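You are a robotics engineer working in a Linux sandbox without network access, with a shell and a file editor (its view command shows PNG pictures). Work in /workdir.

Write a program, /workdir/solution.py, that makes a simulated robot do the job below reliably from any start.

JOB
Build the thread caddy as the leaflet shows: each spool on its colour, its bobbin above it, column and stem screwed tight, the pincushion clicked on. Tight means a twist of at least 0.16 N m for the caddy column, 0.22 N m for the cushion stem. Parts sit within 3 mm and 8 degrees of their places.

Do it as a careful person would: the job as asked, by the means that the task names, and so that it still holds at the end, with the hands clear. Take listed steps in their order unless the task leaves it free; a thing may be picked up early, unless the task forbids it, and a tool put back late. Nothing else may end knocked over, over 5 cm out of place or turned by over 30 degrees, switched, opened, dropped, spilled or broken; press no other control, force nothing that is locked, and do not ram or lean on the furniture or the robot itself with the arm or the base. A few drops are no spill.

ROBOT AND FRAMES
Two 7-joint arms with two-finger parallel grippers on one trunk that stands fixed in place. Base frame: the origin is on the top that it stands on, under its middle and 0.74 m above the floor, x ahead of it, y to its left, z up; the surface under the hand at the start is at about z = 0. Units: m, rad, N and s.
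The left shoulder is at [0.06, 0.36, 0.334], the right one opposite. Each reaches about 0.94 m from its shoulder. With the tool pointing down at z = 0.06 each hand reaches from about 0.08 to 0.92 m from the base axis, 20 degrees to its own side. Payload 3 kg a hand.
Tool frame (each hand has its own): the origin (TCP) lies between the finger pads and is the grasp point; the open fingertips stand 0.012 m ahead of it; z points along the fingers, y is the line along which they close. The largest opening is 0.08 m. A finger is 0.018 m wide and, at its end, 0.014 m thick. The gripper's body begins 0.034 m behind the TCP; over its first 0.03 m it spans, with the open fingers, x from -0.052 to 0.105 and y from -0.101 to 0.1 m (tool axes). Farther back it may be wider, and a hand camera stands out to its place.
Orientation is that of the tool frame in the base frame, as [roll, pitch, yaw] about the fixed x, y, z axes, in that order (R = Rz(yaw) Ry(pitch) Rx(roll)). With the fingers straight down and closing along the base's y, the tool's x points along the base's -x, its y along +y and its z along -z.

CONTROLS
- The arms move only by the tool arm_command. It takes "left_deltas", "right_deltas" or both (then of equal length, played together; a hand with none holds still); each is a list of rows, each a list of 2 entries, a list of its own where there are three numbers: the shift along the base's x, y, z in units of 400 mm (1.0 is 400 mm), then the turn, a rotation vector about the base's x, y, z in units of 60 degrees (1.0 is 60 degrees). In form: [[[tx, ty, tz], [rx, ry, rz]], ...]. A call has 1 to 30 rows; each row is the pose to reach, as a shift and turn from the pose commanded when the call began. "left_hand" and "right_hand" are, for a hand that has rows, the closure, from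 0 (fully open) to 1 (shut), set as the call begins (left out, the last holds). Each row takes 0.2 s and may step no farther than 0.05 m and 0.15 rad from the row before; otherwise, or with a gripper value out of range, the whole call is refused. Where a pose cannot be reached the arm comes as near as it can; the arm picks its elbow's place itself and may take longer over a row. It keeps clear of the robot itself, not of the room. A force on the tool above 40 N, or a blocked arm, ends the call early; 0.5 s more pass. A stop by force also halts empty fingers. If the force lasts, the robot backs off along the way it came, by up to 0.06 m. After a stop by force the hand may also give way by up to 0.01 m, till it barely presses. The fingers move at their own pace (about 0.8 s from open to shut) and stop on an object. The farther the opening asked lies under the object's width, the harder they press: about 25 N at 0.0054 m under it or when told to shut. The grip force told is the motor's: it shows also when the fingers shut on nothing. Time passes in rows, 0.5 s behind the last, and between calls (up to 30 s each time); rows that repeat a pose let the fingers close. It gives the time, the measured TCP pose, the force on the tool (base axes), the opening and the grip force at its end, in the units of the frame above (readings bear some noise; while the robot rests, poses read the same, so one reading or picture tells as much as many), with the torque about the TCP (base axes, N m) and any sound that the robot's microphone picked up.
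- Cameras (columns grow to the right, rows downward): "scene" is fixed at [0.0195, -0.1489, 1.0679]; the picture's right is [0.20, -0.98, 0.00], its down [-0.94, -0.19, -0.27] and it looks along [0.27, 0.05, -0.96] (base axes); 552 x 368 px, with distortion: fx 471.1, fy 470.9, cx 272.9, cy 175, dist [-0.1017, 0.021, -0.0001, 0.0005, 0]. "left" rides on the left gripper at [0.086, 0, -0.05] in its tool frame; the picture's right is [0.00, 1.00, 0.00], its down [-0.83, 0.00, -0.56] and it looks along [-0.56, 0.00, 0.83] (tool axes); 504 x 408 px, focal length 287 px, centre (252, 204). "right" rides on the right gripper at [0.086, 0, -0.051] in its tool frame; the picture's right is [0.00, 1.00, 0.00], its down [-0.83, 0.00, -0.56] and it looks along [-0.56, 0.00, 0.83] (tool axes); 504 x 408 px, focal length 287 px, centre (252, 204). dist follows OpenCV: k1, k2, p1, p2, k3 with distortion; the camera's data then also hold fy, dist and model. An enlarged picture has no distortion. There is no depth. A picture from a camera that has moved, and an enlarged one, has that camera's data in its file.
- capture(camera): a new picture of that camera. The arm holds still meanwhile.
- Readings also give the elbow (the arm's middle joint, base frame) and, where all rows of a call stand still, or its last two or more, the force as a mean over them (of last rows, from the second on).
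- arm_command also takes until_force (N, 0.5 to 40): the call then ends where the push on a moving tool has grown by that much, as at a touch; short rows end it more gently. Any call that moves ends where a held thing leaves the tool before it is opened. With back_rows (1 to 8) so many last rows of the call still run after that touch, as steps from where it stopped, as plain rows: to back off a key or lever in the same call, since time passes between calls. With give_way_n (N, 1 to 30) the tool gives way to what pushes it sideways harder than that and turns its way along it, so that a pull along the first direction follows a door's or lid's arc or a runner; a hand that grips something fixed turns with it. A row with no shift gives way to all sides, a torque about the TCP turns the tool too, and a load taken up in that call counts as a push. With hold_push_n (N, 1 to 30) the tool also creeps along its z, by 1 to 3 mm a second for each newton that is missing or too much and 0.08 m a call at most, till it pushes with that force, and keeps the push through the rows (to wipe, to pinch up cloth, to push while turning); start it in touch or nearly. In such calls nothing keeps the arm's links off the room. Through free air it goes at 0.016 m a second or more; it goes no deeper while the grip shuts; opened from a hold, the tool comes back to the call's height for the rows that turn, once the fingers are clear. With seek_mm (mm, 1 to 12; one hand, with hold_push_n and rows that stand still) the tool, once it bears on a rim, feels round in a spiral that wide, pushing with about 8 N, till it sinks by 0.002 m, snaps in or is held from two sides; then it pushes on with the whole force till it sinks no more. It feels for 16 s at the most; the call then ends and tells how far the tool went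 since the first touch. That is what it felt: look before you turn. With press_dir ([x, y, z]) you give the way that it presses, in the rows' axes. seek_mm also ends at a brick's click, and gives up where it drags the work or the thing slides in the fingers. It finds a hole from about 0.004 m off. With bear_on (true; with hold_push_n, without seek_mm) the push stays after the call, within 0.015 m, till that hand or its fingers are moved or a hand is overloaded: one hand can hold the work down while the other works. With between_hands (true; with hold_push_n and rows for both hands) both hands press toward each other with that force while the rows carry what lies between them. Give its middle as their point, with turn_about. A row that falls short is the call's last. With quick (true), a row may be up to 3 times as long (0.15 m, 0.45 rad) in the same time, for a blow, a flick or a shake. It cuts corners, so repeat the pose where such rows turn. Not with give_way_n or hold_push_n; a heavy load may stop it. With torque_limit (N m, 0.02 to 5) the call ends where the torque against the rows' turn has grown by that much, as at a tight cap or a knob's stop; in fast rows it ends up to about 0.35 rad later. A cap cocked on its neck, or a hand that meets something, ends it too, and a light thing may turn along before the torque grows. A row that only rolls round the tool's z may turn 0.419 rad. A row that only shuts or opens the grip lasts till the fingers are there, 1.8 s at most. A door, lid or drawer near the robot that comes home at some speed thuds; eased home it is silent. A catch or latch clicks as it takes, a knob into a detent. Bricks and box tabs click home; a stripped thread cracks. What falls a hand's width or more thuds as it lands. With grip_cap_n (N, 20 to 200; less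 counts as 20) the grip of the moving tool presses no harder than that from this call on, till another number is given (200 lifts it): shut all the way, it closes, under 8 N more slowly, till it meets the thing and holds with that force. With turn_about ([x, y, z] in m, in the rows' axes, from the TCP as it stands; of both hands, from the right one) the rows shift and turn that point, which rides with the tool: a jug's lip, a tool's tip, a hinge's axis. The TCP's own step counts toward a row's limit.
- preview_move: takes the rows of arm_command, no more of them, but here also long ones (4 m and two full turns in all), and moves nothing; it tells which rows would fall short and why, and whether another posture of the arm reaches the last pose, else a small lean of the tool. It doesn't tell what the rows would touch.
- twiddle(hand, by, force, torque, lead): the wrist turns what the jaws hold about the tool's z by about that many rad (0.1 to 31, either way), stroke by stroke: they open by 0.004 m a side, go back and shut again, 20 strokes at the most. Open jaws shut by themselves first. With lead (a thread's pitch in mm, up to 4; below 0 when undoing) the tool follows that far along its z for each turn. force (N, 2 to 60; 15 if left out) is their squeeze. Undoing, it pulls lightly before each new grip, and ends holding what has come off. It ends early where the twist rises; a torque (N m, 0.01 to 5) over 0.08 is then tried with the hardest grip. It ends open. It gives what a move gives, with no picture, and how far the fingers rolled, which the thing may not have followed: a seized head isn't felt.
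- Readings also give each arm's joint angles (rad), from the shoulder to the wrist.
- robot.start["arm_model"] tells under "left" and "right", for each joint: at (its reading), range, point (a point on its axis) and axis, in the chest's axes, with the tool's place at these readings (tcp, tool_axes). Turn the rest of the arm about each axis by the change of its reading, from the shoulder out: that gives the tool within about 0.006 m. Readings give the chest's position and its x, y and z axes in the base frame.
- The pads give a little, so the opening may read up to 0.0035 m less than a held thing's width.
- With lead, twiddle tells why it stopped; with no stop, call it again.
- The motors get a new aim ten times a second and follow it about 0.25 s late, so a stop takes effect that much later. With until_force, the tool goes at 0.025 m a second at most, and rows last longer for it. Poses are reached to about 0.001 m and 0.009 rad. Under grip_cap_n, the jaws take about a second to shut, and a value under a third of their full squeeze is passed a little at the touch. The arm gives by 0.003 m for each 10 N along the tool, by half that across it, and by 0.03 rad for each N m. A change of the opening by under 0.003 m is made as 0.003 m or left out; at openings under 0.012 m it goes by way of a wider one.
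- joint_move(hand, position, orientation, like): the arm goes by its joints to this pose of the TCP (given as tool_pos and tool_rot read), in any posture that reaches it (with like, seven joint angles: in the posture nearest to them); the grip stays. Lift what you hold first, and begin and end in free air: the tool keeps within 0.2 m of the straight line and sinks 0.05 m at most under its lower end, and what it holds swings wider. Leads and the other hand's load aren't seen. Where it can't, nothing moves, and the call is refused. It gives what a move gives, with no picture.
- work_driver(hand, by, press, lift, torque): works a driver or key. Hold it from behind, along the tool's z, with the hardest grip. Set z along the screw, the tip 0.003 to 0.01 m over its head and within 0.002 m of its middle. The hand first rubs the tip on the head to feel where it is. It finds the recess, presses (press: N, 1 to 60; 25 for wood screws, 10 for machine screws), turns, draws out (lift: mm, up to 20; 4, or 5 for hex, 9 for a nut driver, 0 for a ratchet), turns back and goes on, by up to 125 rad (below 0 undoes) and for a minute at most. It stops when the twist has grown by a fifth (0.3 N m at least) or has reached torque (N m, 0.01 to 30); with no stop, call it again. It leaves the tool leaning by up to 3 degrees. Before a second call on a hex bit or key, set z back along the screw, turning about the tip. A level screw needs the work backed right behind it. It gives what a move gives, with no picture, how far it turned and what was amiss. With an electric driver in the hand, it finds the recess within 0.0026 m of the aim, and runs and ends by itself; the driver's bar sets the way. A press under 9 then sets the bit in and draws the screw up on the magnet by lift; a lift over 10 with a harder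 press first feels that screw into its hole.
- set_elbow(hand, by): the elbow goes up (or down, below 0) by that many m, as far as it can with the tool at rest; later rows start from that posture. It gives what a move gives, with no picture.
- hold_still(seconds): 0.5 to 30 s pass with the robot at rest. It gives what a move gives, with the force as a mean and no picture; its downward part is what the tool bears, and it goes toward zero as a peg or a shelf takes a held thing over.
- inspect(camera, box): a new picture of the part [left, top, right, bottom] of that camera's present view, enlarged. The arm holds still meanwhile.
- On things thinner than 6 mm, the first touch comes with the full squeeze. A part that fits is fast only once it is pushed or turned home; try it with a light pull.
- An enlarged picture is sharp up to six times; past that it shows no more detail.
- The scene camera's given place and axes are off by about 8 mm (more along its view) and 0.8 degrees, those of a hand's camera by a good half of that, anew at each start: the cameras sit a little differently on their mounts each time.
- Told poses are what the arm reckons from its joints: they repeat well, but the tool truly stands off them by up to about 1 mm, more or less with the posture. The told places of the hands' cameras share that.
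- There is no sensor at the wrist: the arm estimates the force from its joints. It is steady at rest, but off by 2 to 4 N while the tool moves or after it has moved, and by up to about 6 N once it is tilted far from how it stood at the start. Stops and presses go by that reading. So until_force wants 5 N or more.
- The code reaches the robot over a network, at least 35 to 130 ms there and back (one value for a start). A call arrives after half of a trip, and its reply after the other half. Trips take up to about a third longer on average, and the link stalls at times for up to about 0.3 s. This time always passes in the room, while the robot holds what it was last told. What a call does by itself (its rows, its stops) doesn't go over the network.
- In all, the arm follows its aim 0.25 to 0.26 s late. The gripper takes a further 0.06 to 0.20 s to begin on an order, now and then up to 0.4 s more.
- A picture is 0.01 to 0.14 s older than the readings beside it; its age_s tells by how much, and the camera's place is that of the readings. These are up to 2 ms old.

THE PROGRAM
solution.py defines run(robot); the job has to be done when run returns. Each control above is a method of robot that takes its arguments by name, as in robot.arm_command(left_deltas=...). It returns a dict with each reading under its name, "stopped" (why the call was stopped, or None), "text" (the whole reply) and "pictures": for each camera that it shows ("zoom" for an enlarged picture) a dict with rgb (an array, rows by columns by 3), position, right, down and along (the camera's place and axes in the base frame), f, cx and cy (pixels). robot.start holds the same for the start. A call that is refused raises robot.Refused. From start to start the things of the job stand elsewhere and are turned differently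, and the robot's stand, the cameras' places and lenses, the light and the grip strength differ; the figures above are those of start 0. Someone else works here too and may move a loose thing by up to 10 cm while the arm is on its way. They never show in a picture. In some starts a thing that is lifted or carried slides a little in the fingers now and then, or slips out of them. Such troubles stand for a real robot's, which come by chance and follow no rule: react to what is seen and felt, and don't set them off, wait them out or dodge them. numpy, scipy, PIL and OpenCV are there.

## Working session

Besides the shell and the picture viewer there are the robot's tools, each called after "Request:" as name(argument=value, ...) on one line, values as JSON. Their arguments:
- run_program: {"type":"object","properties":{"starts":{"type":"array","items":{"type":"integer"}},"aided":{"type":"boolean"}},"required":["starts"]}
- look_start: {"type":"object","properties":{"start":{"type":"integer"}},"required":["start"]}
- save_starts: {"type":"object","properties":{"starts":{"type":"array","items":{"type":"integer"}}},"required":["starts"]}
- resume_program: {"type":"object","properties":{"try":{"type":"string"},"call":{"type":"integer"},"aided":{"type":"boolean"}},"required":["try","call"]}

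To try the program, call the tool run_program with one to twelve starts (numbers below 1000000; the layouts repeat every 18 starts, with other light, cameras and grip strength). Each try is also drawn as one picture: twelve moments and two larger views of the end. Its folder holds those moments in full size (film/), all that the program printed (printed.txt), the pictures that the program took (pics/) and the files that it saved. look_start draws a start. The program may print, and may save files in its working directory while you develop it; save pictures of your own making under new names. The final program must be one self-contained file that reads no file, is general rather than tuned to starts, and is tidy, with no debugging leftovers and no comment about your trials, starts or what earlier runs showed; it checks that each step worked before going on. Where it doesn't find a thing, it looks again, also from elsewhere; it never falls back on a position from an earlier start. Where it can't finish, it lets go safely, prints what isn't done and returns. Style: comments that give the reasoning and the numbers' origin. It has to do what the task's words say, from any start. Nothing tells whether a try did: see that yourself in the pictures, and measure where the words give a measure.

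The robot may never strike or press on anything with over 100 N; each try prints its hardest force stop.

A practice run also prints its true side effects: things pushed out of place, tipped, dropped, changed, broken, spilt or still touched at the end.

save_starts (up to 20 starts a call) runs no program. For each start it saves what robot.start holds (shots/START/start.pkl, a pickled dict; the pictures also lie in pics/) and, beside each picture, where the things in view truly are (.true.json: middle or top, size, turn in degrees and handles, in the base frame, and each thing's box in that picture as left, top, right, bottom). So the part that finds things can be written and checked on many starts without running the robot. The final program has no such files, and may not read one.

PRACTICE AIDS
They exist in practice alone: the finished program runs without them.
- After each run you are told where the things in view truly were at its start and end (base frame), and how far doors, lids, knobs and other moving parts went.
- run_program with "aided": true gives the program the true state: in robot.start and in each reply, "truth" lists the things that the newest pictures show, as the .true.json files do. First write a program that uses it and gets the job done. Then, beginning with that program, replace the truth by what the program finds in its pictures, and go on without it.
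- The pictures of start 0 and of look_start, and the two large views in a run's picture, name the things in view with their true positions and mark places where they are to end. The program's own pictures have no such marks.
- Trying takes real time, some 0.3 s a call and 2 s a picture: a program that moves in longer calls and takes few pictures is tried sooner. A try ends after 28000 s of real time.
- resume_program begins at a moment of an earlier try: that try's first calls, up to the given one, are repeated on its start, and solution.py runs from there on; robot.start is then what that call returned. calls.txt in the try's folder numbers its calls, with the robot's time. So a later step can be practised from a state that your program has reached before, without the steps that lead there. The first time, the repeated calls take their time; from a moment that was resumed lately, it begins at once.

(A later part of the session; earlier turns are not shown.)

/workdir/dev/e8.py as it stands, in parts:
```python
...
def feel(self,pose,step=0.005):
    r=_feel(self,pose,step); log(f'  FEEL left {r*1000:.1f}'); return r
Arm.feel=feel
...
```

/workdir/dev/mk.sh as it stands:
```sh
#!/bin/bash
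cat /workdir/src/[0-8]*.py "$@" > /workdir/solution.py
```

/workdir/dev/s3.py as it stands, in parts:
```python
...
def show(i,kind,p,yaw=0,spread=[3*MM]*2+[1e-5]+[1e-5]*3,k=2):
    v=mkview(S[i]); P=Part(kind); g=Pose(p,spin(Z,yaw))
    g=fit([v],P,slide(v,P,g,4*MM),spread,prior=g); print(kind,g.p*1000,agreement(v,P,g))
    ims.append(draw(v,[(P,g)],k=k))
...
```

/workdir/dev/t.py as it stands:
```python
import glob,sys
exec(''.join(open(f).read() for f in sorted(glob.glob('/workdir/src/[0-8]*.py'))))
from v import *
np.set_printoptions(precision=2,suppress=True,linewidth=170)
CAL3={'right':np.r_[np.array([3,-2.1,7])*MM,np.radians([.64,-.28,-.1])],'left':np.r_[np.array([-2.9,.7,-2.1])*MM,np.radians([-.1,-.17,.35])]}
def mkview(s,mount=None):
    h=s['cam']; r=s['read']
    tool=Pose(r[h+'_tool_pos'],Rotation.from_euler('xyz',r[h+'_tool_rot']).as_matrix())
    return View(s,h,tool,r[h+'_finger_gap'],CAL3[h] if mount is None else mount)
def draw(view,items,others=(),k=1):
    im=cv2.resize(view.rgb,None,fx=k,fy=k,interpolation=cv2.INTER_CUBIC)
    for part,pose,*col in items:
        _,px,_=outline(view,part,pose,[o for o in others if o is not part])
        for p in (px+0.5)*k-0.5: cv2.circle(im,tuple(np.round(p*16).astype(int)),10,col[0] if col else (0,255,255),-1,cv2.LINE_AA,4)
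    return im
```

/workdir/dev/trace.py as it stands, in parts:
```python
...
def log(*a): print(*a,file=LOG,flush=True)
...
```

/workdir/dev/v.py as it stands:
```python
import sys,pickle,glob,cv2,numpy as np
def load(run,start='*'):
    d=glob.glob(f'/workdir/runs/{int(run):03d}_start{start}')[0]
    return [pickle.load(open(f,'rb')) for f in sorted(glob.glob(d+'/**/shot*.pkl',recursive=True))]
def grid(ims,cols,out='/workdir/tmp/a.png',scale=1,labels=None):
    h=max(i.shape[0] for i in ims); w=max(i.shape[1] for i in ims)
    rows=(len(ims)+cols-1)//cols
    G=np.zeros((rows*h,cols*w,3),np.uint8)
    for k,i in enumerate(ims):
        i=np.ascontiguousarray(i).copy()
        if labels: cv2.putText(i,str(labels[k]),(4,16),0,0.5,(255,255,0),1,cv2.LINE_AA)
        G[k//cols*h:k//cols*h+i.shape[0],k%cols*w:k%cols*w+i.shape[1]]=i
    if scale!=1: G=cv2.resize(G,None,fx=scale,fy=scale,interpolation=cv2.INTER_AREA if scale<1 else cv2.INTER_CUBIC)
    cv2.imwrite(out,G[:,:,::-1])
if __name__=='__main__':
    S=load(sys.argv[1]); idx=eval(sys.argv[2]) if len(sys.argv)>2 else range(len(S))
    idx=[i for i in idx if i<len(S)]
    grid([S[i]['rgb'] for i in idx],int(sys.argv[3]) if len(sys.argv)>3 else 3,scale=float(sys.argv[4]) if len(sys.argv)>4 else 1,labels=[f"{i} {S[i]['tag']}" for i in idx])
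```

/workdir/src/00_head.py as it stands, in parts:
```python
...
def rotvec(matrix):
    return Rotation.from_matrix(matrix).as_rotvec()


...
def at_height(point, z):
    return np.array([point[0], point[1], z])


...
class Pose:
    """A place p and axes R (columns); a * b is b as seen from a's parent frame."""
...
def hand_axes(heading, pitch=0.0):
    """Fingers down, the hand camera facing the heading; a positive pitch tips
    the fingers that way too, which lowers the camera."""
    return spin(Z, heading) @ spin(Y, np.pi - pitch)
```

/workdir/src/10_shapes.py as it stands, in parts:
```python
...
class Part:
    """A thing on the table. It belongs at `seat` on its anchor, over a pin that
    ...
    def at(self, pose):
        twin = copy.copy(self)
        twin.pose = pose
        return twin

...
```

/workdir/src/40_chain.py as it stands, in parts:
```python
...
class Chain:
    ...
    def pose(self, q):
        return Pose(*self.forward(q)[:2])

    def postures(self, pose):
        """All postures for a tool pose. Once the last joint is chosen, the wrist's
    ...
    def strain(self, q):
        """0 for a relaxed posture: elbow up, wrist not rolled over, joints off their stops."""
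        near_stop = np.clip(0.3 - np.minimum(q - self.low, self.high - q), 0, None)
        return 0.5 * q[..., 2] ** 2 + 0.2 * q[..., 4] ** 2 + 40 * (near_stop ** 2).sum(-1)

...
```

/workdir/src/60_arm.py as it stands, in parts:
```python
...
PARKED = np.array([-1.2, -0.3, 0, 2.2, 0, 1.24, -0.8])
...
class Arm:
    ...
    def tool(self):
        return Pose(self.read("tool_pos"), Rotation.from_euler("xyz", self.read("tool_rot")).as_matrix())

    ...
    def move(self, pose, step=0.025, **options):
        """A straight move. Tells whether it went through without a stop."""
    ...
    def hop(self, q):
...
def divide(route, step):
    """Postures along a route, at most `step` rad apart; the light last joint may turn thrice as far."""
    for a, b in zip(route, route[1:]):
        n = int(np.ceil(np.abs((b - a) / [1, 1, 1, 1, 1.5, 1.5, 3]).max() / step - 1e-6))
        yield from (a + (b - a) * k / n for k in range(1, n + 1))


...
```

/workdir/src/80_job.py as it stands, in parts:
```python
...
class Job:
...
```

```bash
cd /workdir; cat > dev/show.py <<'EOF'
from t import *
# python3 show.py RUN START idx,idx,.. [cols] [scale] : pictures with the program's beliefs drawn in
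def parts_of(s):
    out=[]
    for n,(p,R,f) in s['scene'].items():
        w=n.split(); out.append(Part(w[-1],w[0] if len(w)>1 else None).at(Pose(p,R)))
    return out
def view_of(s): return mkview(s,s['mount'])
def load1(run,st,i): return pickle.load(open(glob.glob(f'/workdir/runs/{int(run):03d}_start{st}')[0]+'/shot%03d.pkl'%i,'rb'))
if __name__=='__main__':
    ims=[]; idx=eval(sys.argv[3]); 
    for i in idx:
        s=load1(sys.argv[1],sys.argv[2],i); v=view_of(s); ps=parts_of(s)
        items=[(p,p.pose) for p in ps]
        if s['load']:
            w=s['load'][0].split(); L=Part(w[-1]).at(v.tool*Pose(*s['load'][1:])); items.append((L,L.pose,(255,0,255))); ps.append(L)
        ims.append(v.rgb if len(sys.argv)>6 else draw(v,items,ps))
    grid(ims,int(sys.argv[4]) if len(sys.argv)>4 else 3,scale=float(sys.argv[5]) if len(sys.argv)>5 else 1,labels=list(idx))
EOF
cd dev; python3 show.py 12 3 22,23,24,25 2 1; cd ../runs; for s in 3 0 1 2; do echo "--- $s"; grep -E "====|HOLD|ANCHOR|SEAT|FEEL|SETBACK|PLAN" 012_start$s/log.txt | sed -e 's/| ax 0.0 0.0 //' | awk '/====/{printf "\n"} {printf "%s;", $0}' | sed -e 's/  */ /g' -e 's/FEEL left/F/g' -e 's/SEAT \([0-9.-]*\) \(\[[^]]*\]\) \[[^]]*\]/SEAT \1 \2/g' -e 's/PLAN [a-z ]* None//g'; echo; done
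```

```text
--- 3

==== column;  ('l 0.16 hd -30 p 0.00 d0', 'l 0.76 hd -86 p 0.00 d0') 0.5s; F 0.5; HOLD 0.72 [-0.11 0.07 91.57 | sw -0.6 side 0.0]; HOLD 0.69 [0.10 -0.15 91.30 | sw -0.7 side 0.2]; ANCHOR 0.85 [298.3 92.7 -0.1 | yaw -6.7]; F 2.0; F 4.9; SEAT 0.65 [0.11 0.03 0.75];
==== teal spool;  ('r 0.65 hd 140 p 0.00 d0', 'r 0.73 hd 75 p 0.00 d0') 1.9s; F 0.6; HOLD 0.51 [7.19 -0.83 43.77 | sw -5.7 side 0.1]; HOLD 0.58 [9.73 -0.56 41.00 | sw -10.7 side 0.2]; ANCHOR 0.88 [297.6 93.1 -0.3 | yaw -6.6]; F 9.3; F 71.3; SEAT 0.07 [-1.44 0.55 1.22];
==== green spool;  ('r 0.36 hd 140 p 0.00 d0', 'r 0.73 hd 4 p 0.00 d0') 2.5s; F 0.4; HOLD 0.76 [0.91 -0.14 45.51 | sw -0.1 side 0.0]; HOLD 0.76 [0.37 -0.20 45.98 | sw -0.1 side 0.0]; ANCHOR 0.88 [298.2 92.9 -0.3 | yaw -6.3]; F 0.3; F 0.7; SEAT 0.79 [ 0.05 -0.57 0.41];
==== yellow spool;  ('l 0.29 hd -140 p 0.25 d0', 'l 0.77 hd 136 p 0.25 d0') 3.4s; F 0.5; HOLD 0.76 [11.77 -0.16 43.33 | sw -14.1 side 0.0]; HOLD 0.81 [11.36 0.25 43.55 | sw -14.0 side -0.0]; ANCHOR 0.87 [298.4 94.0 0.1 | yaw -6.2]; F 0.2; F 0.5; SEAT 0.91 [-0.01 -0.11 0.12];
==== orange spool;  ('r 0.26 hd -10 p 0.00 d0', 'r 1.21 hd -146 p 0.00 d0') 3.5s; F 0.6; HOLD 0.52 [1.92 -1.06 42.72 | sw -4.6 side 0.3]; HOLD 0.57 [1.80 -0.84 42.61 | sw -4.4 side 0.6]; ANCHOR 0.83 [297.7 92.8 0.2 | yaw -6.3]; F 0.6; F 2.7; SEAT 0.82 [0.11 0.25 0.1 ];
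==== red spool;  ('r 0.27 hd -140 p 0.25 d0', 'r 0.84 hd -5 p 0.25 d0') 5.5s; F 0.3; HOLD 0.74 [12.06 0.06 43.63 | sw -14.3 side -0.2]; HOLD 0.80 [12.12 0.14 43.58 | sw -14.3 side -0.3]; ANCHOR 0.82 [298.3 93.0 -0.0 | yaw -6.2]; F 0.6; F 29.0; SEAT 0.35 [ 0.23 -0.26 3.82];
==== teal bobbin;  ('r 1.33 hd 110 p 0.25 d0', 'r 0.61 hd -118 p 0.25 d0') 7.8s;SETBACK the right arm can't go there: it found no way there; nothing moved;
==== green bobbin;  ('r 0.58 hd 80 p -0.25 d0', 'r 0.61 hd 64 p -0.25 d0') 3.9s; F 0.5; HOLD 0.97 [-5.47 -0.30 16.43 | sw 14.5 side 0.1]; HOLD 0.98 [-5.05 -0.04 16.66 | sw 14.6 side 0.0]; ANCHOR 0.76 [298.0 93.2 0.1 | yaw -6.6]; F 1.4; F 1.5; SEAT 0.78 [ 0.03 0.34 -1.19];
==== yellow bobbin;  ('l 1.48 hd -0 p -0.50 d0', 'l 0.59 hd -54 p -0.50 d0') 2.6s; F 0.3; HOLD 0.85 [-11.07 -0.24 17.58 | sw 28.8 side 0.1]; HOLD 0.86 [-10.96 -0.03 17.53 | sw 28.7 side 0.1]; ANCHOR 0.75 [298.4 93.9 -0.1 | yaw -5.9]; F 0.8; F 0.6; SEAT 0.89 [ 0.22 -0.71 -3.3 ];
==== orange bobbin;  ('l 0.33 hd 10 p 0.00 d0', 'l 0.69 hd -145 p 0.00 d0') 2.2s; F 0.8; HOLD 0.87 [-2.09 0.18 14.88 | sw 0.1 side 0.1]; HOLD 0.86 [-1.89 0.14 15.24 | sw 0.1 side 0.3]; ANCHOR 0.87 [298.5 93.7 -0.1 | yaw -5.7]; F 1.3; F 4.8; SEAT 0.44 [-0.05 -0.14 -0.17];
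==== red bobbin;  ('r 2.03 hd 120 p -0.25 d0', 'r 0.62 hd 135 p -0.25 d0') 4.3s;SETBACK the right arm can't go there: it found no way there; nothing moved;
==== tier;  ('l 0.16 hd -90 p 0.00 d0', 'l 0.16 hd -90 p 0.00 d0') 1.1s; F 0.3; HOLD 0.92 [41.31 -17.50 70.31 | sw -0.1 side 0.2]; HOLD 0.93 [41.41 -17.69 70.73 | sw 0.0 side 0.2];SETBACK the column is not where it was;
--- 0

==== column;  ('l 0.73 hd -10 p 0.00 d0', 'l 0.16 hd 25 p 0.00 d0') 0.8s; F 0.7; HOLD 0.70 [0.42 -0.16 90.86 | sw -0.6 side -0.1]; HOLD 0.74 [0.71 0.36 90.61 | sw -0.6 side -0.1]; ANCHOR 0.87 [257.7 -125.6 0.1 | yaw 4.9]; F 2.3; F 5.2; SEAT 0.70 [ 0.12 -0.06 -0.93];
==== teal spool;  ('l 0.61 hd 160 p 0.00 d0', 'l 0.86 hd 145 p 0.00 d0') 1.7s; F 0.3; HOLD 0.74 [-0.26 0.37 44.65 | sw -0.1 side -0.4]; HOLD 0.77 [-0.03 0.19 45.17 | sw -0.1 side -0.4]; ANCHOR 0.82 [257.7 -125.5 -0.1 | yaw 4.9]; F 0.4; F 0.6; SEAT 0.83 [-0.52 -0.12 0.37];
==== green spool;  ('l 0.47 hd 130 p 0.00 d0', 'l 0.73 hd 15 p 0.00 d0') 3.2s; F 0.4; HOLD 0.79 [-0.18 0.13 45.23 | sw -0.2 side 0.1]; HOLD 0.79 [-0.08 0.02 45.10 | sw -0.2 side 0.1]; ANCHOR 0.86 [257.8 -125.2 -0.2 | yaw 5.0]; F 0.8; F 0.5; SEAT 0.79 [0.4 0.03 0.26];
==== yellow spool;  ('l 0.51 hd 180 p 0.50 d0', 'l 0.60 hd 125 p 0.50 d0') 4.5s; F 0.4; HOLD 0.67 [21.60 -0.31 39.13 | sw -27.4 side 0.0]; HOLD 0.82 [21.55 0.01 39.63 | sw -27.4 side 0.1]; ANCHOR 0.90 [257.5 -125.6 -0.2 | yaw 5.0]; F 0.7; F 0.6; SEAT 0.93 [ 0.4 0.33 -0.18];
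==== orange spool;  ('l 0.25 hd -30 p 0.00 d0', 'l 0.82 hd -135 p 0.00 d0') 2.8s; F 0.6; HOLD 0.70 [0.14 -0.51 44.40 | sw 0.2 side 0.6]; HOLD 0.71 [0.09 -0.60 44.93 | sw 0.3 side 0.7]; ANCHOR 0.90 [257.8 -125.4 -0.2 | yaw 5.0]; F 0.5; F 0.4; SEAT 0.80 [-0.24 -0.52 0.07];
==== red spool;  ('l 0.27 hd -130 p 0.25 d0', 'l 0.83 hd 6 p 0.25 d0') 4.5s;SETBACK the left arm can't go there: it found no way there; nothing moved;
==== teal bobbin;  ('r 0.74 hd 130 p -0.25 d0', 'r 0.67 hd 76 p -0.25 d0') 5.2s;SETBACK the right arm can't go there: it found no way there; nothing moved;
==== green bobbin;  ('l 0.37 hd -170 p 0.00 d0', 'l 0.61 hd 15 p 0.00 d0') 1.1s;SETBACK the left arm can't go there: it found no way there; nothing moved;
==== yellow bobbin;  ('r 4.31 hd -70 p -0.80 d0', 'r 0.65 hd -5 p -0.80 d0') 4.4s;SETBACK the right arm can't go there: it found no way there; nothing moved;
--- 1

==== column;  ('l 0.16 hd 20 p 0.00 d0', 'l 0.81 hd 164 p 0.00 d0') 1.0s; F 0.5; HOLD 0.67 [0.78 0.06 90.60 | sw -0.6 side 0.0]; HOLD 0.68 [0.41 -0.18 90.59 | sw -0.6 side 0.2]; ANCHOR 0.88 [309.1 104.6 0.2 | yaw -4.3]; F 2.1; F 5.0; SEAT 0.70 [-0.28 0.22 -0.67];
==== teal spool;  ('r 0.63 hd 150 p 0.00 d0', 'r 0.73 hd 75 p 0.00 d0') 2.0s; F 1.0; HOLD 0.59 [5.44 -0.58 44.58 | sw -7.2 side 0.3]; HOLD 0.84 [5.50 -0.39 44.04 | sw -6.7 side 0.8]; ANCHOR 0.90 [308.7 105.3 -0.4 | yaw -4.3]; F 0.5; F 1.6; SEAT 0.79 [-0.09 0.05 0.64];
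==== green spool;  ('r 0.30 hd 130 p 0.00 d0', 'r 0.73 hd 5 p 0.00 d0') 2.6s; F 0.7; HOLD 0.77 [0.45 0.14 45.03 | sw 0.1 side 0.0]; HOLD 0.79 [0.55 0.33 45.00 | sw -0.1 side 0.1]; ANCHOR 0.88 [308.4 104.7 0.2 | yaw -3.9]; F 0.3; F 0.2; SEAT 0.77 [-0.34 0.07 0.07];
==== yellow spool;  ('l 0.28 hd 40 p -0.25 d0', 'l 0.79 hd -73 p -0.25 d0') 3.3s; F 0.6; HOLD 0.73 [-11.14 -0.00 43.77 | sw 14.2 side 0.2]; HOLD 0.77 [-11.11 0.07 43.44 | sw 14.2 side 0.2]; ANCHOR 0.89 [308.9 105.3 -0.1 | yaw -4.5]; F 0.3; F 0.4; SEAT 0.82 [-0.35 -0.13 -0.32];
==== orange spool;  ('r 0.25 hd -30 p 0.00 d0', 'r 0.84 hd -136 p 0.00 d0') 2.5s; F 0.4; HOLD 0.61 [11.09 0.66 42.59 | sw -17.0 side 0.1]; HOLD 0.60 [10.99 0.75 42.82 | sw -17.0 side -0.0]; ANCHOR 0.85 [307.6 105.4 -0.2 | yaw -4.6]; F 7.2; F 69.2; SEAT 0.13 [-1.2 1.22 1.91];
==== red spool;  ('r 0.49 hd -140 p 0.25 d0', 'r 0.82 hd -5 p 0.25 d0') 5.5s; F 0.4; HOLD 0.76 [11.44 -0.13 43.18 | sw -14.2 side 0.0]; HOLD 0.79 [11.55 0.22 42.95 | sw -14.0 side -0.0]; ANCHOR 0.72 [308.0 105.3 -0.2 | yaw -4.5]; F 0.7; F 1.0; SEAT 0.87 [0.02 0.16 1.16];
==== teal bobbin;  ('r 1.56 hd 20 p 0.50 d0', 'r 0.61 hd -114 p 0.50 d0') 9.5s;SETBACK the right arm can't go there: it found no way there; nothing moved;
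==== green bobbin;  ('l 0.43 hd -0 p 0.00 d0', 'l 0.88 hd 64 p 0.00 d0') 3.2s;SETBACK it is not where it was;
==== yellow bobbin;  ('l 0.70 hd -140 p 0.25 d0', 'l 0.70 hd 176 p 0.25 d0') 2.9s;SETBACK the left arm can't go there: it found no way there; nothing moved;
==== orange bobbin;  ('l 0.35 hd -160 p 0.00 d0', 'l 0.72 hd -143 p 0.00 d0') 3.4s; F 0.6; HOLD 0.75 [-1.63 -0.03 15.29 | sw -0.1 side 0.1]; HOLD 0.74 [-1.87 0.19 15.18 | sw -0.2 side 0.2]; ANCHOR 0.53 [308.9 105.1 -0.2 | yaw -4.5];SETBACK the left hand met something;
--- 2

==== column;  ('l 0.29 hd 20 p 0.00 d0', 'l 0.16 hd 175 p 0.00 d0') 0.5s; F 0.1; HOLD 0.74 [0.35 0.15 90.41 | sw -0.6 side -0.1]; HOLD 0.72 [0.20 0.11 90.50 | sw -0.6 side -0.3]; ANCHOR 0.89 [313.5 20.7 0.6 | yaw 3.5]; F 2.0; F 5.0; SEAT 0.65 [-0.57 0.2 1.24];
==== teal spool;  ('r 0.60 hd 160 p 0.00 d0', 'r 0.74 hd 85 p 0.00 d0') 1.5s; F 0.6; HOLD 0.58 [14.39 -0.55 42.15 | sw -18.2 side 0.1]; HOLD 0.62 [14.38 -0.68 41.88 | sw -18.0 side 0.0]; ANCHOR 0.92 [313.2 22.8 -0.1 | yaw 4.4]; F 8.5; F 70.4; SEAT 0.09 [-1.77 0.43 2.98];
==== green spool;  ('r 0.29 hd 140 p 0.00 d0', 'r 0.76 hd 16 p 0.00 d0') 3.1s; F 0.2; HOLD 0.75 [0.19 0.05 45.28 | sw -0.3 side -0.3]; HOLD 0.79 [0.61 0.19 45.58 | sw -0.3 side -0.3]; ANCHOR 0.87 [313.3 22.6 -0.0 | yaw 4.6]; F 0.5; F 0.5; SEAT 0.76 [0.22 0.01 1.01];
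==== yellow spool;  ('r 0.26 hd -130 p 0.00 d0', 'r 1.05 hd -55 p 0.00 d0') 2.3s; F 0.1; HOLD 0.71 [0.50 0.42 44.77 | sw -0.5 side -0.4]; HOLD 0.69 [0.50 0.19 44.97 | sw -0.6 side -0.5]; ANCHOR 0.89 [313.3 22.6 0.1 | yaw 4.7]; F 0.3; F 0.3; SEAT 0.77 [-0.06 -0.26 0. ];
==== orange spool;  ('r 0.25 hd -30 p 0.00 d0', 'r 0.78 hd -135 p 0.00 d0') 3.0s; F 0.4; HOLD 0.73 [-0.70 0.40 44.37 | sw -0.3 side -0.5]; HOLD 0.74 [-0.85 -0.03 44.82 | sw -0.3 side -0.6]; ANCHOR 0.82 [312.8 22.6 -0.3 | yaw 4.6]; F 0.6; F 0.5; SEAT 0.74 [0.09 0.37 0.45];
==== red spool;  ('l 0.20 hd -30 p 0.00 d0', 'l 1.62 hd 155 p 0.00 d9') 5.1s; F 0.4; HOLD 0.74 [-1.05 -0.10 45.21 | sw -0.1 side 0.3]; HOLD 0.75 [-0.89 -0.61 44.98 | sw -0.1 side 0.4]; ANCHOR 0.72 [312.7 23.0 -0.0 | yaw 4.5]; F 0.6; F 19.6; SEAT 0.76 [-0.53 -0.44 -0.29];
==== teal bobbin;  ('r 2.50 hd 150 p 0.00 d0', 'r 0.59 hd 144 p 0.00 d0') 3.8s;SETBACK the right arm can't go there: it found no way there; nothing moved;
==== green bobbin;  ('l 1.09 hd -130 p 0.00 d0', 'l 0.62 hd 16 p 0.00 d0') 5.4s; F 0.7; HOLD 0.87 [-0.04 -0.28 16.18 | sw -0.2 side -0.2]; HOLD 0.89 [-0.29 0.06 16.78 | sw -0.2 side -0.2]; ANCHOR 0.82 [312.7 22.9 -0.2 | yaw 4.5]; F 4.3; F 16.2; SEAT 0.07 [ 0.66 -3.93 -2.22];
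==== yellow bobbin;  ('l 0.91 hd 150 p 0.50 d0', 'l 0.59 hd 138 p 0.50 d0') 3.2s;SETBACK the left arm can't go there: it found no way there; nothing moved;
==== orange bobbin;  ('l 0.46 hd -70 p 0.00 d0', 'l 0.59 hd -128 p 0.00 d0') 2.2s; F 1.3; HOLD 0.88 [-2.01 -0.44 15.09 | sw 0.1 side -0.0]; HOLD 0.86 [-1.76 -0.44 14.74 | sw 0.1 side 0.0]; ANCHOR 0.91 [312.6 22.6 -0.2 | yaw 4.7]; F 1.3; F 1.2; SEAT 0.71 [-0.06 -0.17 -0.95];
==== red bobbin;  ('r 2.00 hd -140 p -0.50 d0', 'r 0.75 hd 147 p -0.50 d0') 4.4s; F 0.9; HOLD 0.85 [-11.27 -0.34 16.82 | sw 28.9 side -0.1]; HOLD 0.86 [-11.63 -0.18 16.83 | sw 29.2 side -0.1]; ANCHOR 0.72 [313.2 22.9 -0.0 | yaw 4.7]; F 0.8; F 0.9; SEAT 0.93 [-0.59 0.32 -3.51];
==== tier;  ('l 0.16 hd -150 p 0.00 d0', 'l 0.16 hd -157 p 0.00 d0') 1.0s; F 0.6; HOLD 0.93 [42.38 14.86 70.99 | sw 0.2 side -0.0]; HOLD 0.93 [42.53 14.71 70.99 | sw 0.2 side -0.0];SETBACK the column is not where it was;
```

View /workdir/tmp/a.png

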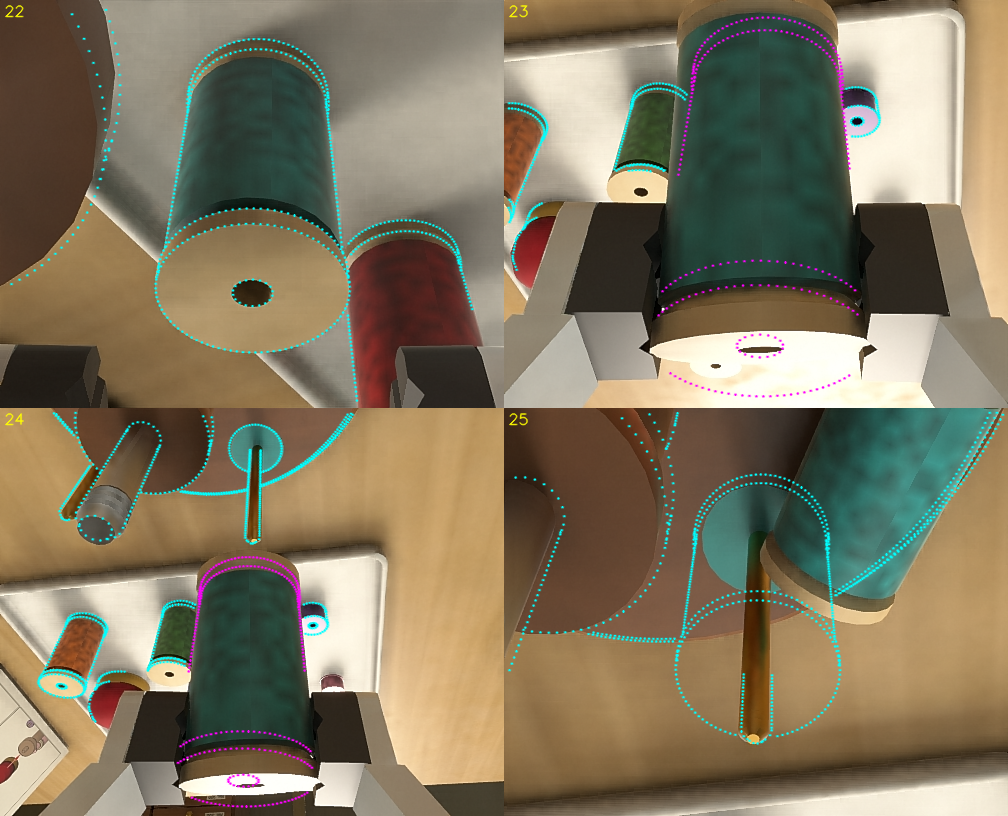

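```bash
cd /workdir/runs; for s in 3 0 1 2; do echo "--- $s"; grep -B4 "REFUSED" 012_start$s/log.txt | grep -v -E "shot|TEXT" | cut -c1-150; done; head -c 1500 012_start3/calls.txt; grep -n -i "refus" 012_start3/calls.txt | cut -c1-600
```

```text
--- 3
  PLAN teal bobbin None ('r 1.33 hd  110 p 0.25 d0', 'r 0.61 hd -118 p 0.25 d0') 7.8s
  c193 t430 r arm_c {'right_hand': 0.6125} -> [246.5  98.5 175.3] gap 31.0 F[ 0.2  0.5 -1.6] g0   
  c194 t433 r joint  -> [246.6  98.7 215.8] gap 31.0 F[-1.  -0.2 -1.3] g0 dq 0.29  
  c195 t435 r joint  -> [297.3 306.3 232. ] gap 31.0 F[-0.7 -0.3  0.4] g0   
  REFUSED 196 joint_move it found no way there; nothing moved
--
  c275 t546 r joint  -> [ 227.6 -792.6  487.8] gap 30.7 F[ 0.1  0.5 -0.4] g0   
  c276 t547 r joint  -> [ 514.4 -675.4  454.4] gap 30.7 F[-1.2  0.2 -0.3] g0   
  c277 t549 r joint  -> [ 693.8 -366.3  395.2] gap 30.7 F[-0.5 -0.1  0.6] g0   
  c278 t552 r joint  -> [639.6  28.9 314.1] gap 30.7 F[-0.9 -0.3  0.2] g0   
  REFUSED 279 joint_move it found no way there; nothing moved
--- 0
  SEAT 0.80 [-0.24 -0.52  0.07] [245.9 -177.0 21.8 | ax 0.0 0.0 | yaw 5.0]
====  red spool
  PLAN red spool None ('l 0.27 hd -130 p 0.25 d0', 'l 0.83 hd    6 p 0.25 d0') 4.5s
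  c174 t377 l arm_c {'left_hand': 0.5125} -> [ 245.5 -177.8  174.9] gap 39.5 F[-0.2  0.   0.1] g0   
  REFUSED 175 joint_move it found no way there; nothing moved
--
  c181 t396 r joint  -> [ 227.3 -792.   487.2] gap 31.4 F[ 1.3 -1.9  2.2] g0   
  c182 t398 r joint  -> [ 483.7 -633.7  425.1] gap 31.4 F[ 0.9 -2.6  1.9] g0   
  c183 t400 r joint  -> [ 594.6 -330.9  358.3] gap 31.4 F[ 1.  -2.4  0.7] g0 dq 0.30  
  c184 t403 r joint  -> [489.9  -4.6 286. ] gap 31.4 F[ 1.3 -2.4  1.2] g0   
  REFUSED 185 joint_move it found no way there; nothing moved
--
  c191 t417 l joint  -> [228.3 791.6 546.4] gap 30.5 F[-0.1 -0.7  0.4] g0   
  c192 t419 l joint  -> [525.  656.  506.8] gap 30.5 F[ 0.5 -0.9  0.2] g0   
  c193 t422 l joint  -> [690.6 316.5 444.3] gap 30.5 F[-1.7 -2.1  1.8] g0   
  c194 t424 l joint  -> [593.7 -93.2 363.9] gap 30.5 F[-0.1 -0.2 -0.3] g0   
  REFUSED 195 joint_move it found no way there; nothing moved
--
  c199 t437 r arm_c {'right_hand': 0.6125} -> [ 228.2 -792.4  406.9] gap 31.4 F[-1.  -1.5 -0.2] g0   
  c200 t439 r joint  -> [ 228.1 -792.4  547. ] gap 31.4 F[ 1.4 -3.4 -0.5] g0   
  c201 t441 r joint  -> [ 152.2 -710.4  233.9] gap 31.4 F[-1.8 -0.8  0.3] g0   
  c202 t443 r joint  -> [  64.3 -595.4  271.9] gap 31.4 F[-4.6 -0.8 -1.1] g0   
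  REFUSED 203 joint_move it found no way there; nothing moved
--- 1
  SEAT 0.87 [0.02 0.16 1.16] [255.2 109.5 21.8 | ax 0.0 0.0 | yaw -4.5]
====  teal bobbin
  PLAN teal bobbin None ('r 1.56 hd   20 p 0.50 d0', 'r 0.61 hd -114 p 0.50 d0') 9.5s
  c196 t428 r arm_c {'right_hand': 0.6125} -> [255.6 109.  174.6] gap 30.9 F[ 1.7 -1.2 -0.3] g0   
  REFUSED 197 joint_move it found no way there; nothing moved
--
====  yellow bobbin
  PLAN yellow bobbin None ('l 0.70 hd -140 p 0.25 d0', 'l 0.70 hd  176 p 0.25 d0') 2.9s
  c211 t459 l arm_c {'left_hand': 0.6125} -> [ 297.1 -153.5  300.6] gap 30.9 F[-2.2  1.8  0.5] g0   
  c212 t461 l joint  -> [ 245.3 -226.2  224.2] gap 30.9 F[-0.4  1.8  1.2] g0   
  REFUSED 213 joint_move it found no way there; nothing moved
--- 2
  c201 t430 r joint  -> [ 227.  -792.1  486.9] gap 31.3 F[-0.7  0.2 -0.6] g0   
  c202 t432 r joint  -> [ 522.3 -658.3  447.7] gap 31.3 F[-0.5 -1.  -0.1] g0   
  c203 t434 r joint  -> [ 688.  -322.2  386.9] gap 31.3 F[-1.   0.1 -0.1] g0   
  c204 t436 r joint  -> [596.5  82.2 305.5] gap 31.3 F[-0.6 -1.  -0.1] g0   
  REFUSED 205 joint_move it found no way there; nothing moved
--
  PLAN yellow bobbin None ('l 0.91 hd  150 p 0.50 d0', 'l 0.59 hd  138 p 0.50 d0') 3.2s
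  c236 t485 l arm_c {'left_hand': 0.6125} -> [352.5  57.9 129.8] gap 31.3 F[ 0.1  0.5 -2.2] g0   
  c237 t488 l joint  -> [ 365.8 -110.   141. ] gap 31.3 F[-1.3  0.6  0. ] g0   
  c238 t490 l joint  -> [ 296.1 -259.   141.8] gap 31.3 F[-1.2  0.4  1.2] g0   
  REFUSED 239 joint_move it found no way there; nothing moved
1 1.6 s arm_command
2 3.0 s arm_command
3 5.0 s joint_move
4 7.6 s joint_move
5 9.4 s joint_move
6 9.6 s capture
7 11.8 s joint_move
8 11.9 s capture
9 14.6 s joint_move
10 17.2 s joint_move
11 17.3 s capture
12 19.1 s joint_move
13 20.6 s joint_move
14 20.7 s capture
15 23.2 s joint_move
16 25.7 s joint_move
17 28.4 s joint_move
18 30.2 s joint_move
19 30.3 s capture
20 32.2 s joint_move
21 32.3 s capture
22 35.0 s joint_move
23 37.6 s joint_move
24 37.7 s capture
25 40.2 s joint_move
26 41.8 s joint_move
27 42.0 s capture
28 46.6 s joint_move
29 48.9 s joint_move
30 49.0 s inspect
31 51.9 s joint_move
32 52.0 s inspect
33 54.8 s joint_move
34 57.5 s joint_move
35 57.6 s inspect
36 60.7 s joint_move
37 63.7 s joint_move
38 66.6 s joint_move
39 66.8 s inspect
40 70.5 s joint_move
41 73.2 s joint_move
42 76.0 s joint_move
43 77.9 s joint_move
44 80.0 s joint_move
45 81.8 s joint_move
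46 82.0 s inspect
47 84.1 s joint_move
48 84.2 s inspect
49 87.6 s joint_move
50 90.8 s joint_move
51 90.9 s inspect
52 92.3 s joint_move
53 92.4 s inspect
54 106.7 s arm_command
55 108.4 s joint_move
56 110.1 s joint_move
57 110.3 s inspect
58 111.2 s arm_command
59 111.3 s inspect
60 112.2 s arm_command
61 114.8 s arm_command
62 116.2 s arm_command
63 117.7 s arm_command
64 119.3 s joint_move
65 120.9 s joint_move
66 121.1 s inspect
67 122.9 s arm_command
68 123.0 s inspect
69 124.1 s arm_command
70 126.5 s arm_command
71 127.5 s arm_command
72 128.7 s arm_command
73 193.9 s twiddle
74 239.6 s t
```

```bash
cd /workdir; cat > dev/e9.py <<'EOF'
def jm(arm,q):
    try: arm.hop(q); return True
    except Setback as e: return False
def best_q(arm,pose):
    ps=arm.chain.postures(pose)
    return ps[arm.chain.strain(ps).argmin()] if len(ps) else None
def pv(arm,pose):
    shift, twist = pose.p - arm.tool.p, rotvec(pose.R @ arm.tool.R.T)
    n=12
    rows = [[(k / n * shift / 0.4).tolist(), (k / n * twist / (np.pi / 3)).tolist()] for k in range(1, n + 1)]
    r=arm.robot.preview_move(**{arm.hand+'_deltas':rows})
    return r
def run(robot):
    job=Job(robot); L,R=job.arms
    for arm in job.arms: arm.move(Pose(at_height(arm.tool.p, 0.4), arm.tool.R))
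    L.park()
    job.scene.surveyed=True
    hd=np.radians(120)
    home=best_q(R,Pose((0.36,0.15,0.30),hand_axes(hd,0)))
    for q in divide([R.q,best_q(R,Pose((0.4,-0.1,0.4),hand_axes(hd,0))),home],0.8): R.hop(q)
    for park in (PARKED,np.array([0,-1.0,0,1.7,0,1.24,-0.8])):
        jm(R,home)
        log('PARK',park,jm(L,park),L.q)
        for z in (0.20,0.115):
          for y in (0.33,):
            jm(R,home)
            r=pv(R,Pose((0.16,y,z),hand_axes(hd,0))); log('PREVIEW',y,z,r['text'],list(r.keys()))
            for x in np.arange(0.36,0.15,-0.02):
                q=best_q(R,Pose((x,y,z),hand_axes(hd,0)))
                ok=q is not None and jm(R,q)
                log('TRY',round(x,2),y,z,q,ok)
                if not ok or x<0.25: break
    jm(R,home)
EOF
dev/mk.sh dev/trace.py dev/e9.py; python3 - <<'EOF'
import pickle,numpy as np
np.set_printoptions(precision=3,suppress=True)
s=pickle.load(open('/workdir/shots/3/start.pkl','rb'))
m=s['arm_model']['left']
for k in m: print(k,np.array(m[k]))
EOF
```

```text
at [-0.155 -0.069  0.572  2.28   0.048  0.92   0.389]
range [[-2.862  2.862]
 [-1.728  1.728]
 [-2.862  2.862]
 [ 0.105  3.037]
 [-2.862  2.862]
 [-0.576  3.124]
 [-3.648  2.077]]
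point [[0.06  0.36  0.   ]
 [0.06  0.36  0.   ]
 [0.038 0.357 0.315]
 [0.114 0.323 0.32 ]
 [0.441 0.185 0.153]
 [0.441 0.185 0.153]
 [0.523 0.152 0.046]]
axis [[ 0.     0.    -1.   ]
 [-0.154  0.988  0.   ]
 [ 0.069  0.011 -0.998]
 [ 0.404  0.914  0.038]
 [-0.737  0.301  0.606]
 [ 0.378  0.926 -0.   ]
 [ 0.     0.     1.   ]]
slides [False False False False False False False]
tcp [ 0.523  0.152 -0.054]
tool_axes [[-1.    -0.002  0.   ]
 [-0.002  1.    -0.   ]
 [-0.    -0.    -1.   ]]
```

Request:
run_program(starts=[3])

```text
start 3: the program ran to its end; ended at 34 s after 27 calls; force stops 0; side effects: none; picture: runs/013_start3/film.png
truly, at the start (base frame, m): caddy tier middle [0.361, -0.217, 0.043], turned -97.0 degrees; silk spool middle [0.287, -0.087, 0.029], turned -97.0 degrees; silk bobbin middle [0.33, 0.33, 0.01], turned 86.0 degrees; silk spool middle [0.455, 0.26, 0.029], turned -97.0 degrees; silk bobbin middle [0.256, -0.172, 0.01], turned -179.0 degrees; silk spool middle [0.399, 0.421, 0.029], turned -97.0 degrees; silk bobbin middle [0.157, -0.222, 0.006], turned 26.0 degrees; silk spool middle [0.38, 0.266, 0.029], turned -97.0 degrees; silk bobbin middle [0.246, -0.067, 0.01], turned -75.0 degrees; silk spool middle [0.346, -0.093, 0.029], turned -97.0 degrees; silk bobbin middle [0.3, 0.437, 0.01], turned -97.0 degrees; silk spool middle [0.389, 0.343, 0.029], turned -97.0 degrees; silk bobbin middle [0.208, -0.15, 0.01], turned -86.0 degrees; silk spool middle [0.344, 0.399, 0.029], turned -97.0 degrees; silk bobbin middle [0.288, 0.289, 0.01], turned -83.0 degrees; silk spool middle [0.335, 0.289, 0.029], turned 76.0 degrees
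truly, at the end (base frame, m): silk bobbin middle [0.33, 0.33, 0.01], turned 86.0 degrees; silk spool middle [0.455, 0.26, 0.029], turned -97.0 degrees; silk spool middle [0.399, 0.421, 0.029], turned -97.0 degrees; silk spool middle [0.38, 0.266, 0.029], turned -97.0 degrees; silk bobbin middle [0.3, 0.437, 0.01], turned -97.0 degrees; silk spool middle [0.389, 0.343, 0.029], turned -97.0 degrees; silk spool middle [0.344, 0.399, 0.029], turned -97.0 degrees; silk bobbin middle [0.288, 0.289, 0.01], turned -83.0 degrees; silk spool middle [0.335, 0.289, 0.029], turned 76.0 degrees; silk bobbin middle [0.289, 0.384, 0.01], turned -97.0 degrees; caddy column middle [0.476, 0.413, 0.065], turned -97.0 degrees; pincushion middle [0.468, 0.344, 0.021], turned -97.0 degrees; caddy foot middle [0.298, 0.092, 0.045], turned -97.0 degrees; silk tray middle [0.379, 0.345, 0.006], turned -97.0 degrees; leaflet middle [0.639, 0.223, 0.133], turned -102.0 degrees; caddy tray middle [0.317, -0.172, 0.006], turned -97.0 degrees
```

```bash
cd /workdir/runs/013_start3; cut -c1-900 log.txt
```

```text
  c1 t2 l arm_c  -> [521.9 152.1 400.9] gap 79.9 F[ 0.1  0.8 -0.7] g0   
  c2 t3 r arm_c  -> [ 474.7 -298.4  399.5] gap 79.9 F[-0.8 -0.6 -0.9] g0   
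  c3 t6 l joint  -> [509.6 541.3 406.9] gap 79.9 F[ 0.3 -0.6  0.9] g0   
  c4 t8 l joint  -> [228.9 792.1 407.3] gap 79.9 F[0.3 0.2 0. ] g0   
  c5 t11 r joint  -> [400.  -99.9 399.8] gap 79.9 F[ 1.2 -0.9 -0.1] g0   
  c6 t12 r joint  -> [360.3 150.4 300.2] gap 79.9 F[-0.1 -0.1  0.3] g0   
  c7 t13 r joint  -> [360.3 150.4 300.4] gap 79.9 F[-0.3 -0.2  0.3] g0   
  c8 t15 l joint  -> [228.9 792.  407.2] gap 79.9 F[-1.1 -1.  -0.3] g0   
PARK [-1.2  -0.3   0.    2.2   0.    1.24 -0.8 ] True [-1.17 -0.3  -0.03  2.2  -0.01  1.24 -0.79]
  c9 t16 r joint  -> [360.4 150.3 300.5] gap 79.9 F[-0.4 -0.3  0.2] g0   
PREVIEW 0.33 0.2 right hand would fall short: row 8, 9, 10, 11, 12 (row 8: the arm would meet the other arm; short by 0.009 m and 0.0 rad; no clear posture reaches the last pose from here) ['stopped', 'text', 'right hand would fall short', 'pictures']
  c10 t18 r joint  -> [360.1 330.3 199.4] gap 79.9 F[-0.5 -1.  -0.2] g0   
TRY 0.36 0.33 0.2 [ 1.18  0.79 -0.03  1.23  0.02  1.12 -0.94] True
  REFUSED 11 joint_move it found no way there; nothing moved
TRY 0.34 0.33 0.2 [ 1.2   0.76 -0.02  1.29  0.01  1.1  -0.91] False
  c12 t20 r joint  -> [359.9 149.5 299.9] gap 79.9 F[ 0.1 -0.7 -0.8] g0   
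PREVIEW 0.33 0.115 right hand would fall short: row 8, 9, 10, 11, 12 (row 8: the arm would meet the other arm; short by 0.01 m and 0.0 rad; no clear posture reaches the last pose from here) ['stopped', 'text', 'right hand would fall short', 'pictures']
  c13 t22 r joint  -> [359.8 330.1 114.9] gap 79.9 F[0.2 0.4 0.4] g0   
TRY 0.36 0.33 0.115 [ 1.18  0.9  -0.02  1.26  0.02  0.98 -0.94] True
  REFUSED 14 joint_move it found no way there; nothing moved
TRY 0.34 0.33 0.115 [ 1.19  0.87 -0.01  1.31  0.01  0.96 -0.91] False
  c15 t24 r joint  -> [360.3 149.6 300.2] gap 79.9 F[0.3 0.7 0.2] g0   
  REFUSED 16 joint_move it found no way there; nothing moved
PARK [ 0.   -1.    0.    1.7   0.    1.24 -0.8 ] False [-1.17 -0.3  -0.03  2.2  -0.01  1.24 -0.79]
  c17 t25 r joint  -> [360.1 150.  300.1] gap 79.9 F[0.3 0.7 0.2] g0   
PREVIEW 0.33 0.2 right hand would fall short: row 8, 9, 10, 11, 12 (row 8: the arm would meet the other arm; short by 0.009 m and 0.0 rad; no clear posture reaches the last pose from here) ['stopped', 'text', 'right hand would fall short', 'pictures']
  c18 t27 r joint  -> [359.7 330.7 199.8] gap 79.9 F[-1.1  0.1  0.8] g0   
TRY 0.36 0.33 0.2 [ 1.18  0.79 -0.03  1.23  0.02  1.12 -0.94] True
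  REFUSED 19 joint_move it found no way there; nothing moved
TRY 0.34 0.33 0.2 [ 1.2   0.76 -0.02  1.29  0.01  1.1  -0.91] False
  c20 t29 r joint  -> [360.  149.8 300.2] gap 79.9 F[-0.3 -0.1 -0.6] g0   
PREVIEW 0.33 0.115 right hand would fall short: row 8, 9, 10, 11, 12 (row 8: the arm would meet the other arm; short by 0.01 m and 0.0 rad; no clear posture reaches the last pose from here) ['stopped', 'text', 'right hand would fall short', 'pictures']
  c21 t32 r joint  -> [359.9 330.5 114.7] gap 79.9 F[ 0.5 -0.1 -0.6] g0   
TRY 0.36 0.33 0.115 [ 1.18  0.9  -0.02  1.26  0.02  0.98 -0.94] True
  REFUSED 22 joint_move it found no way there; nothing moved
TRY 0.34 0.33 0.115 [ 1.19  0.87 -0.01  1.31  0.01  0.96 -0.91] False
  c23 t34 r joint  -> [359.8 150.3 299.9] gap 79.9 F[-0.3 -0.5 -1.2] g0   
```

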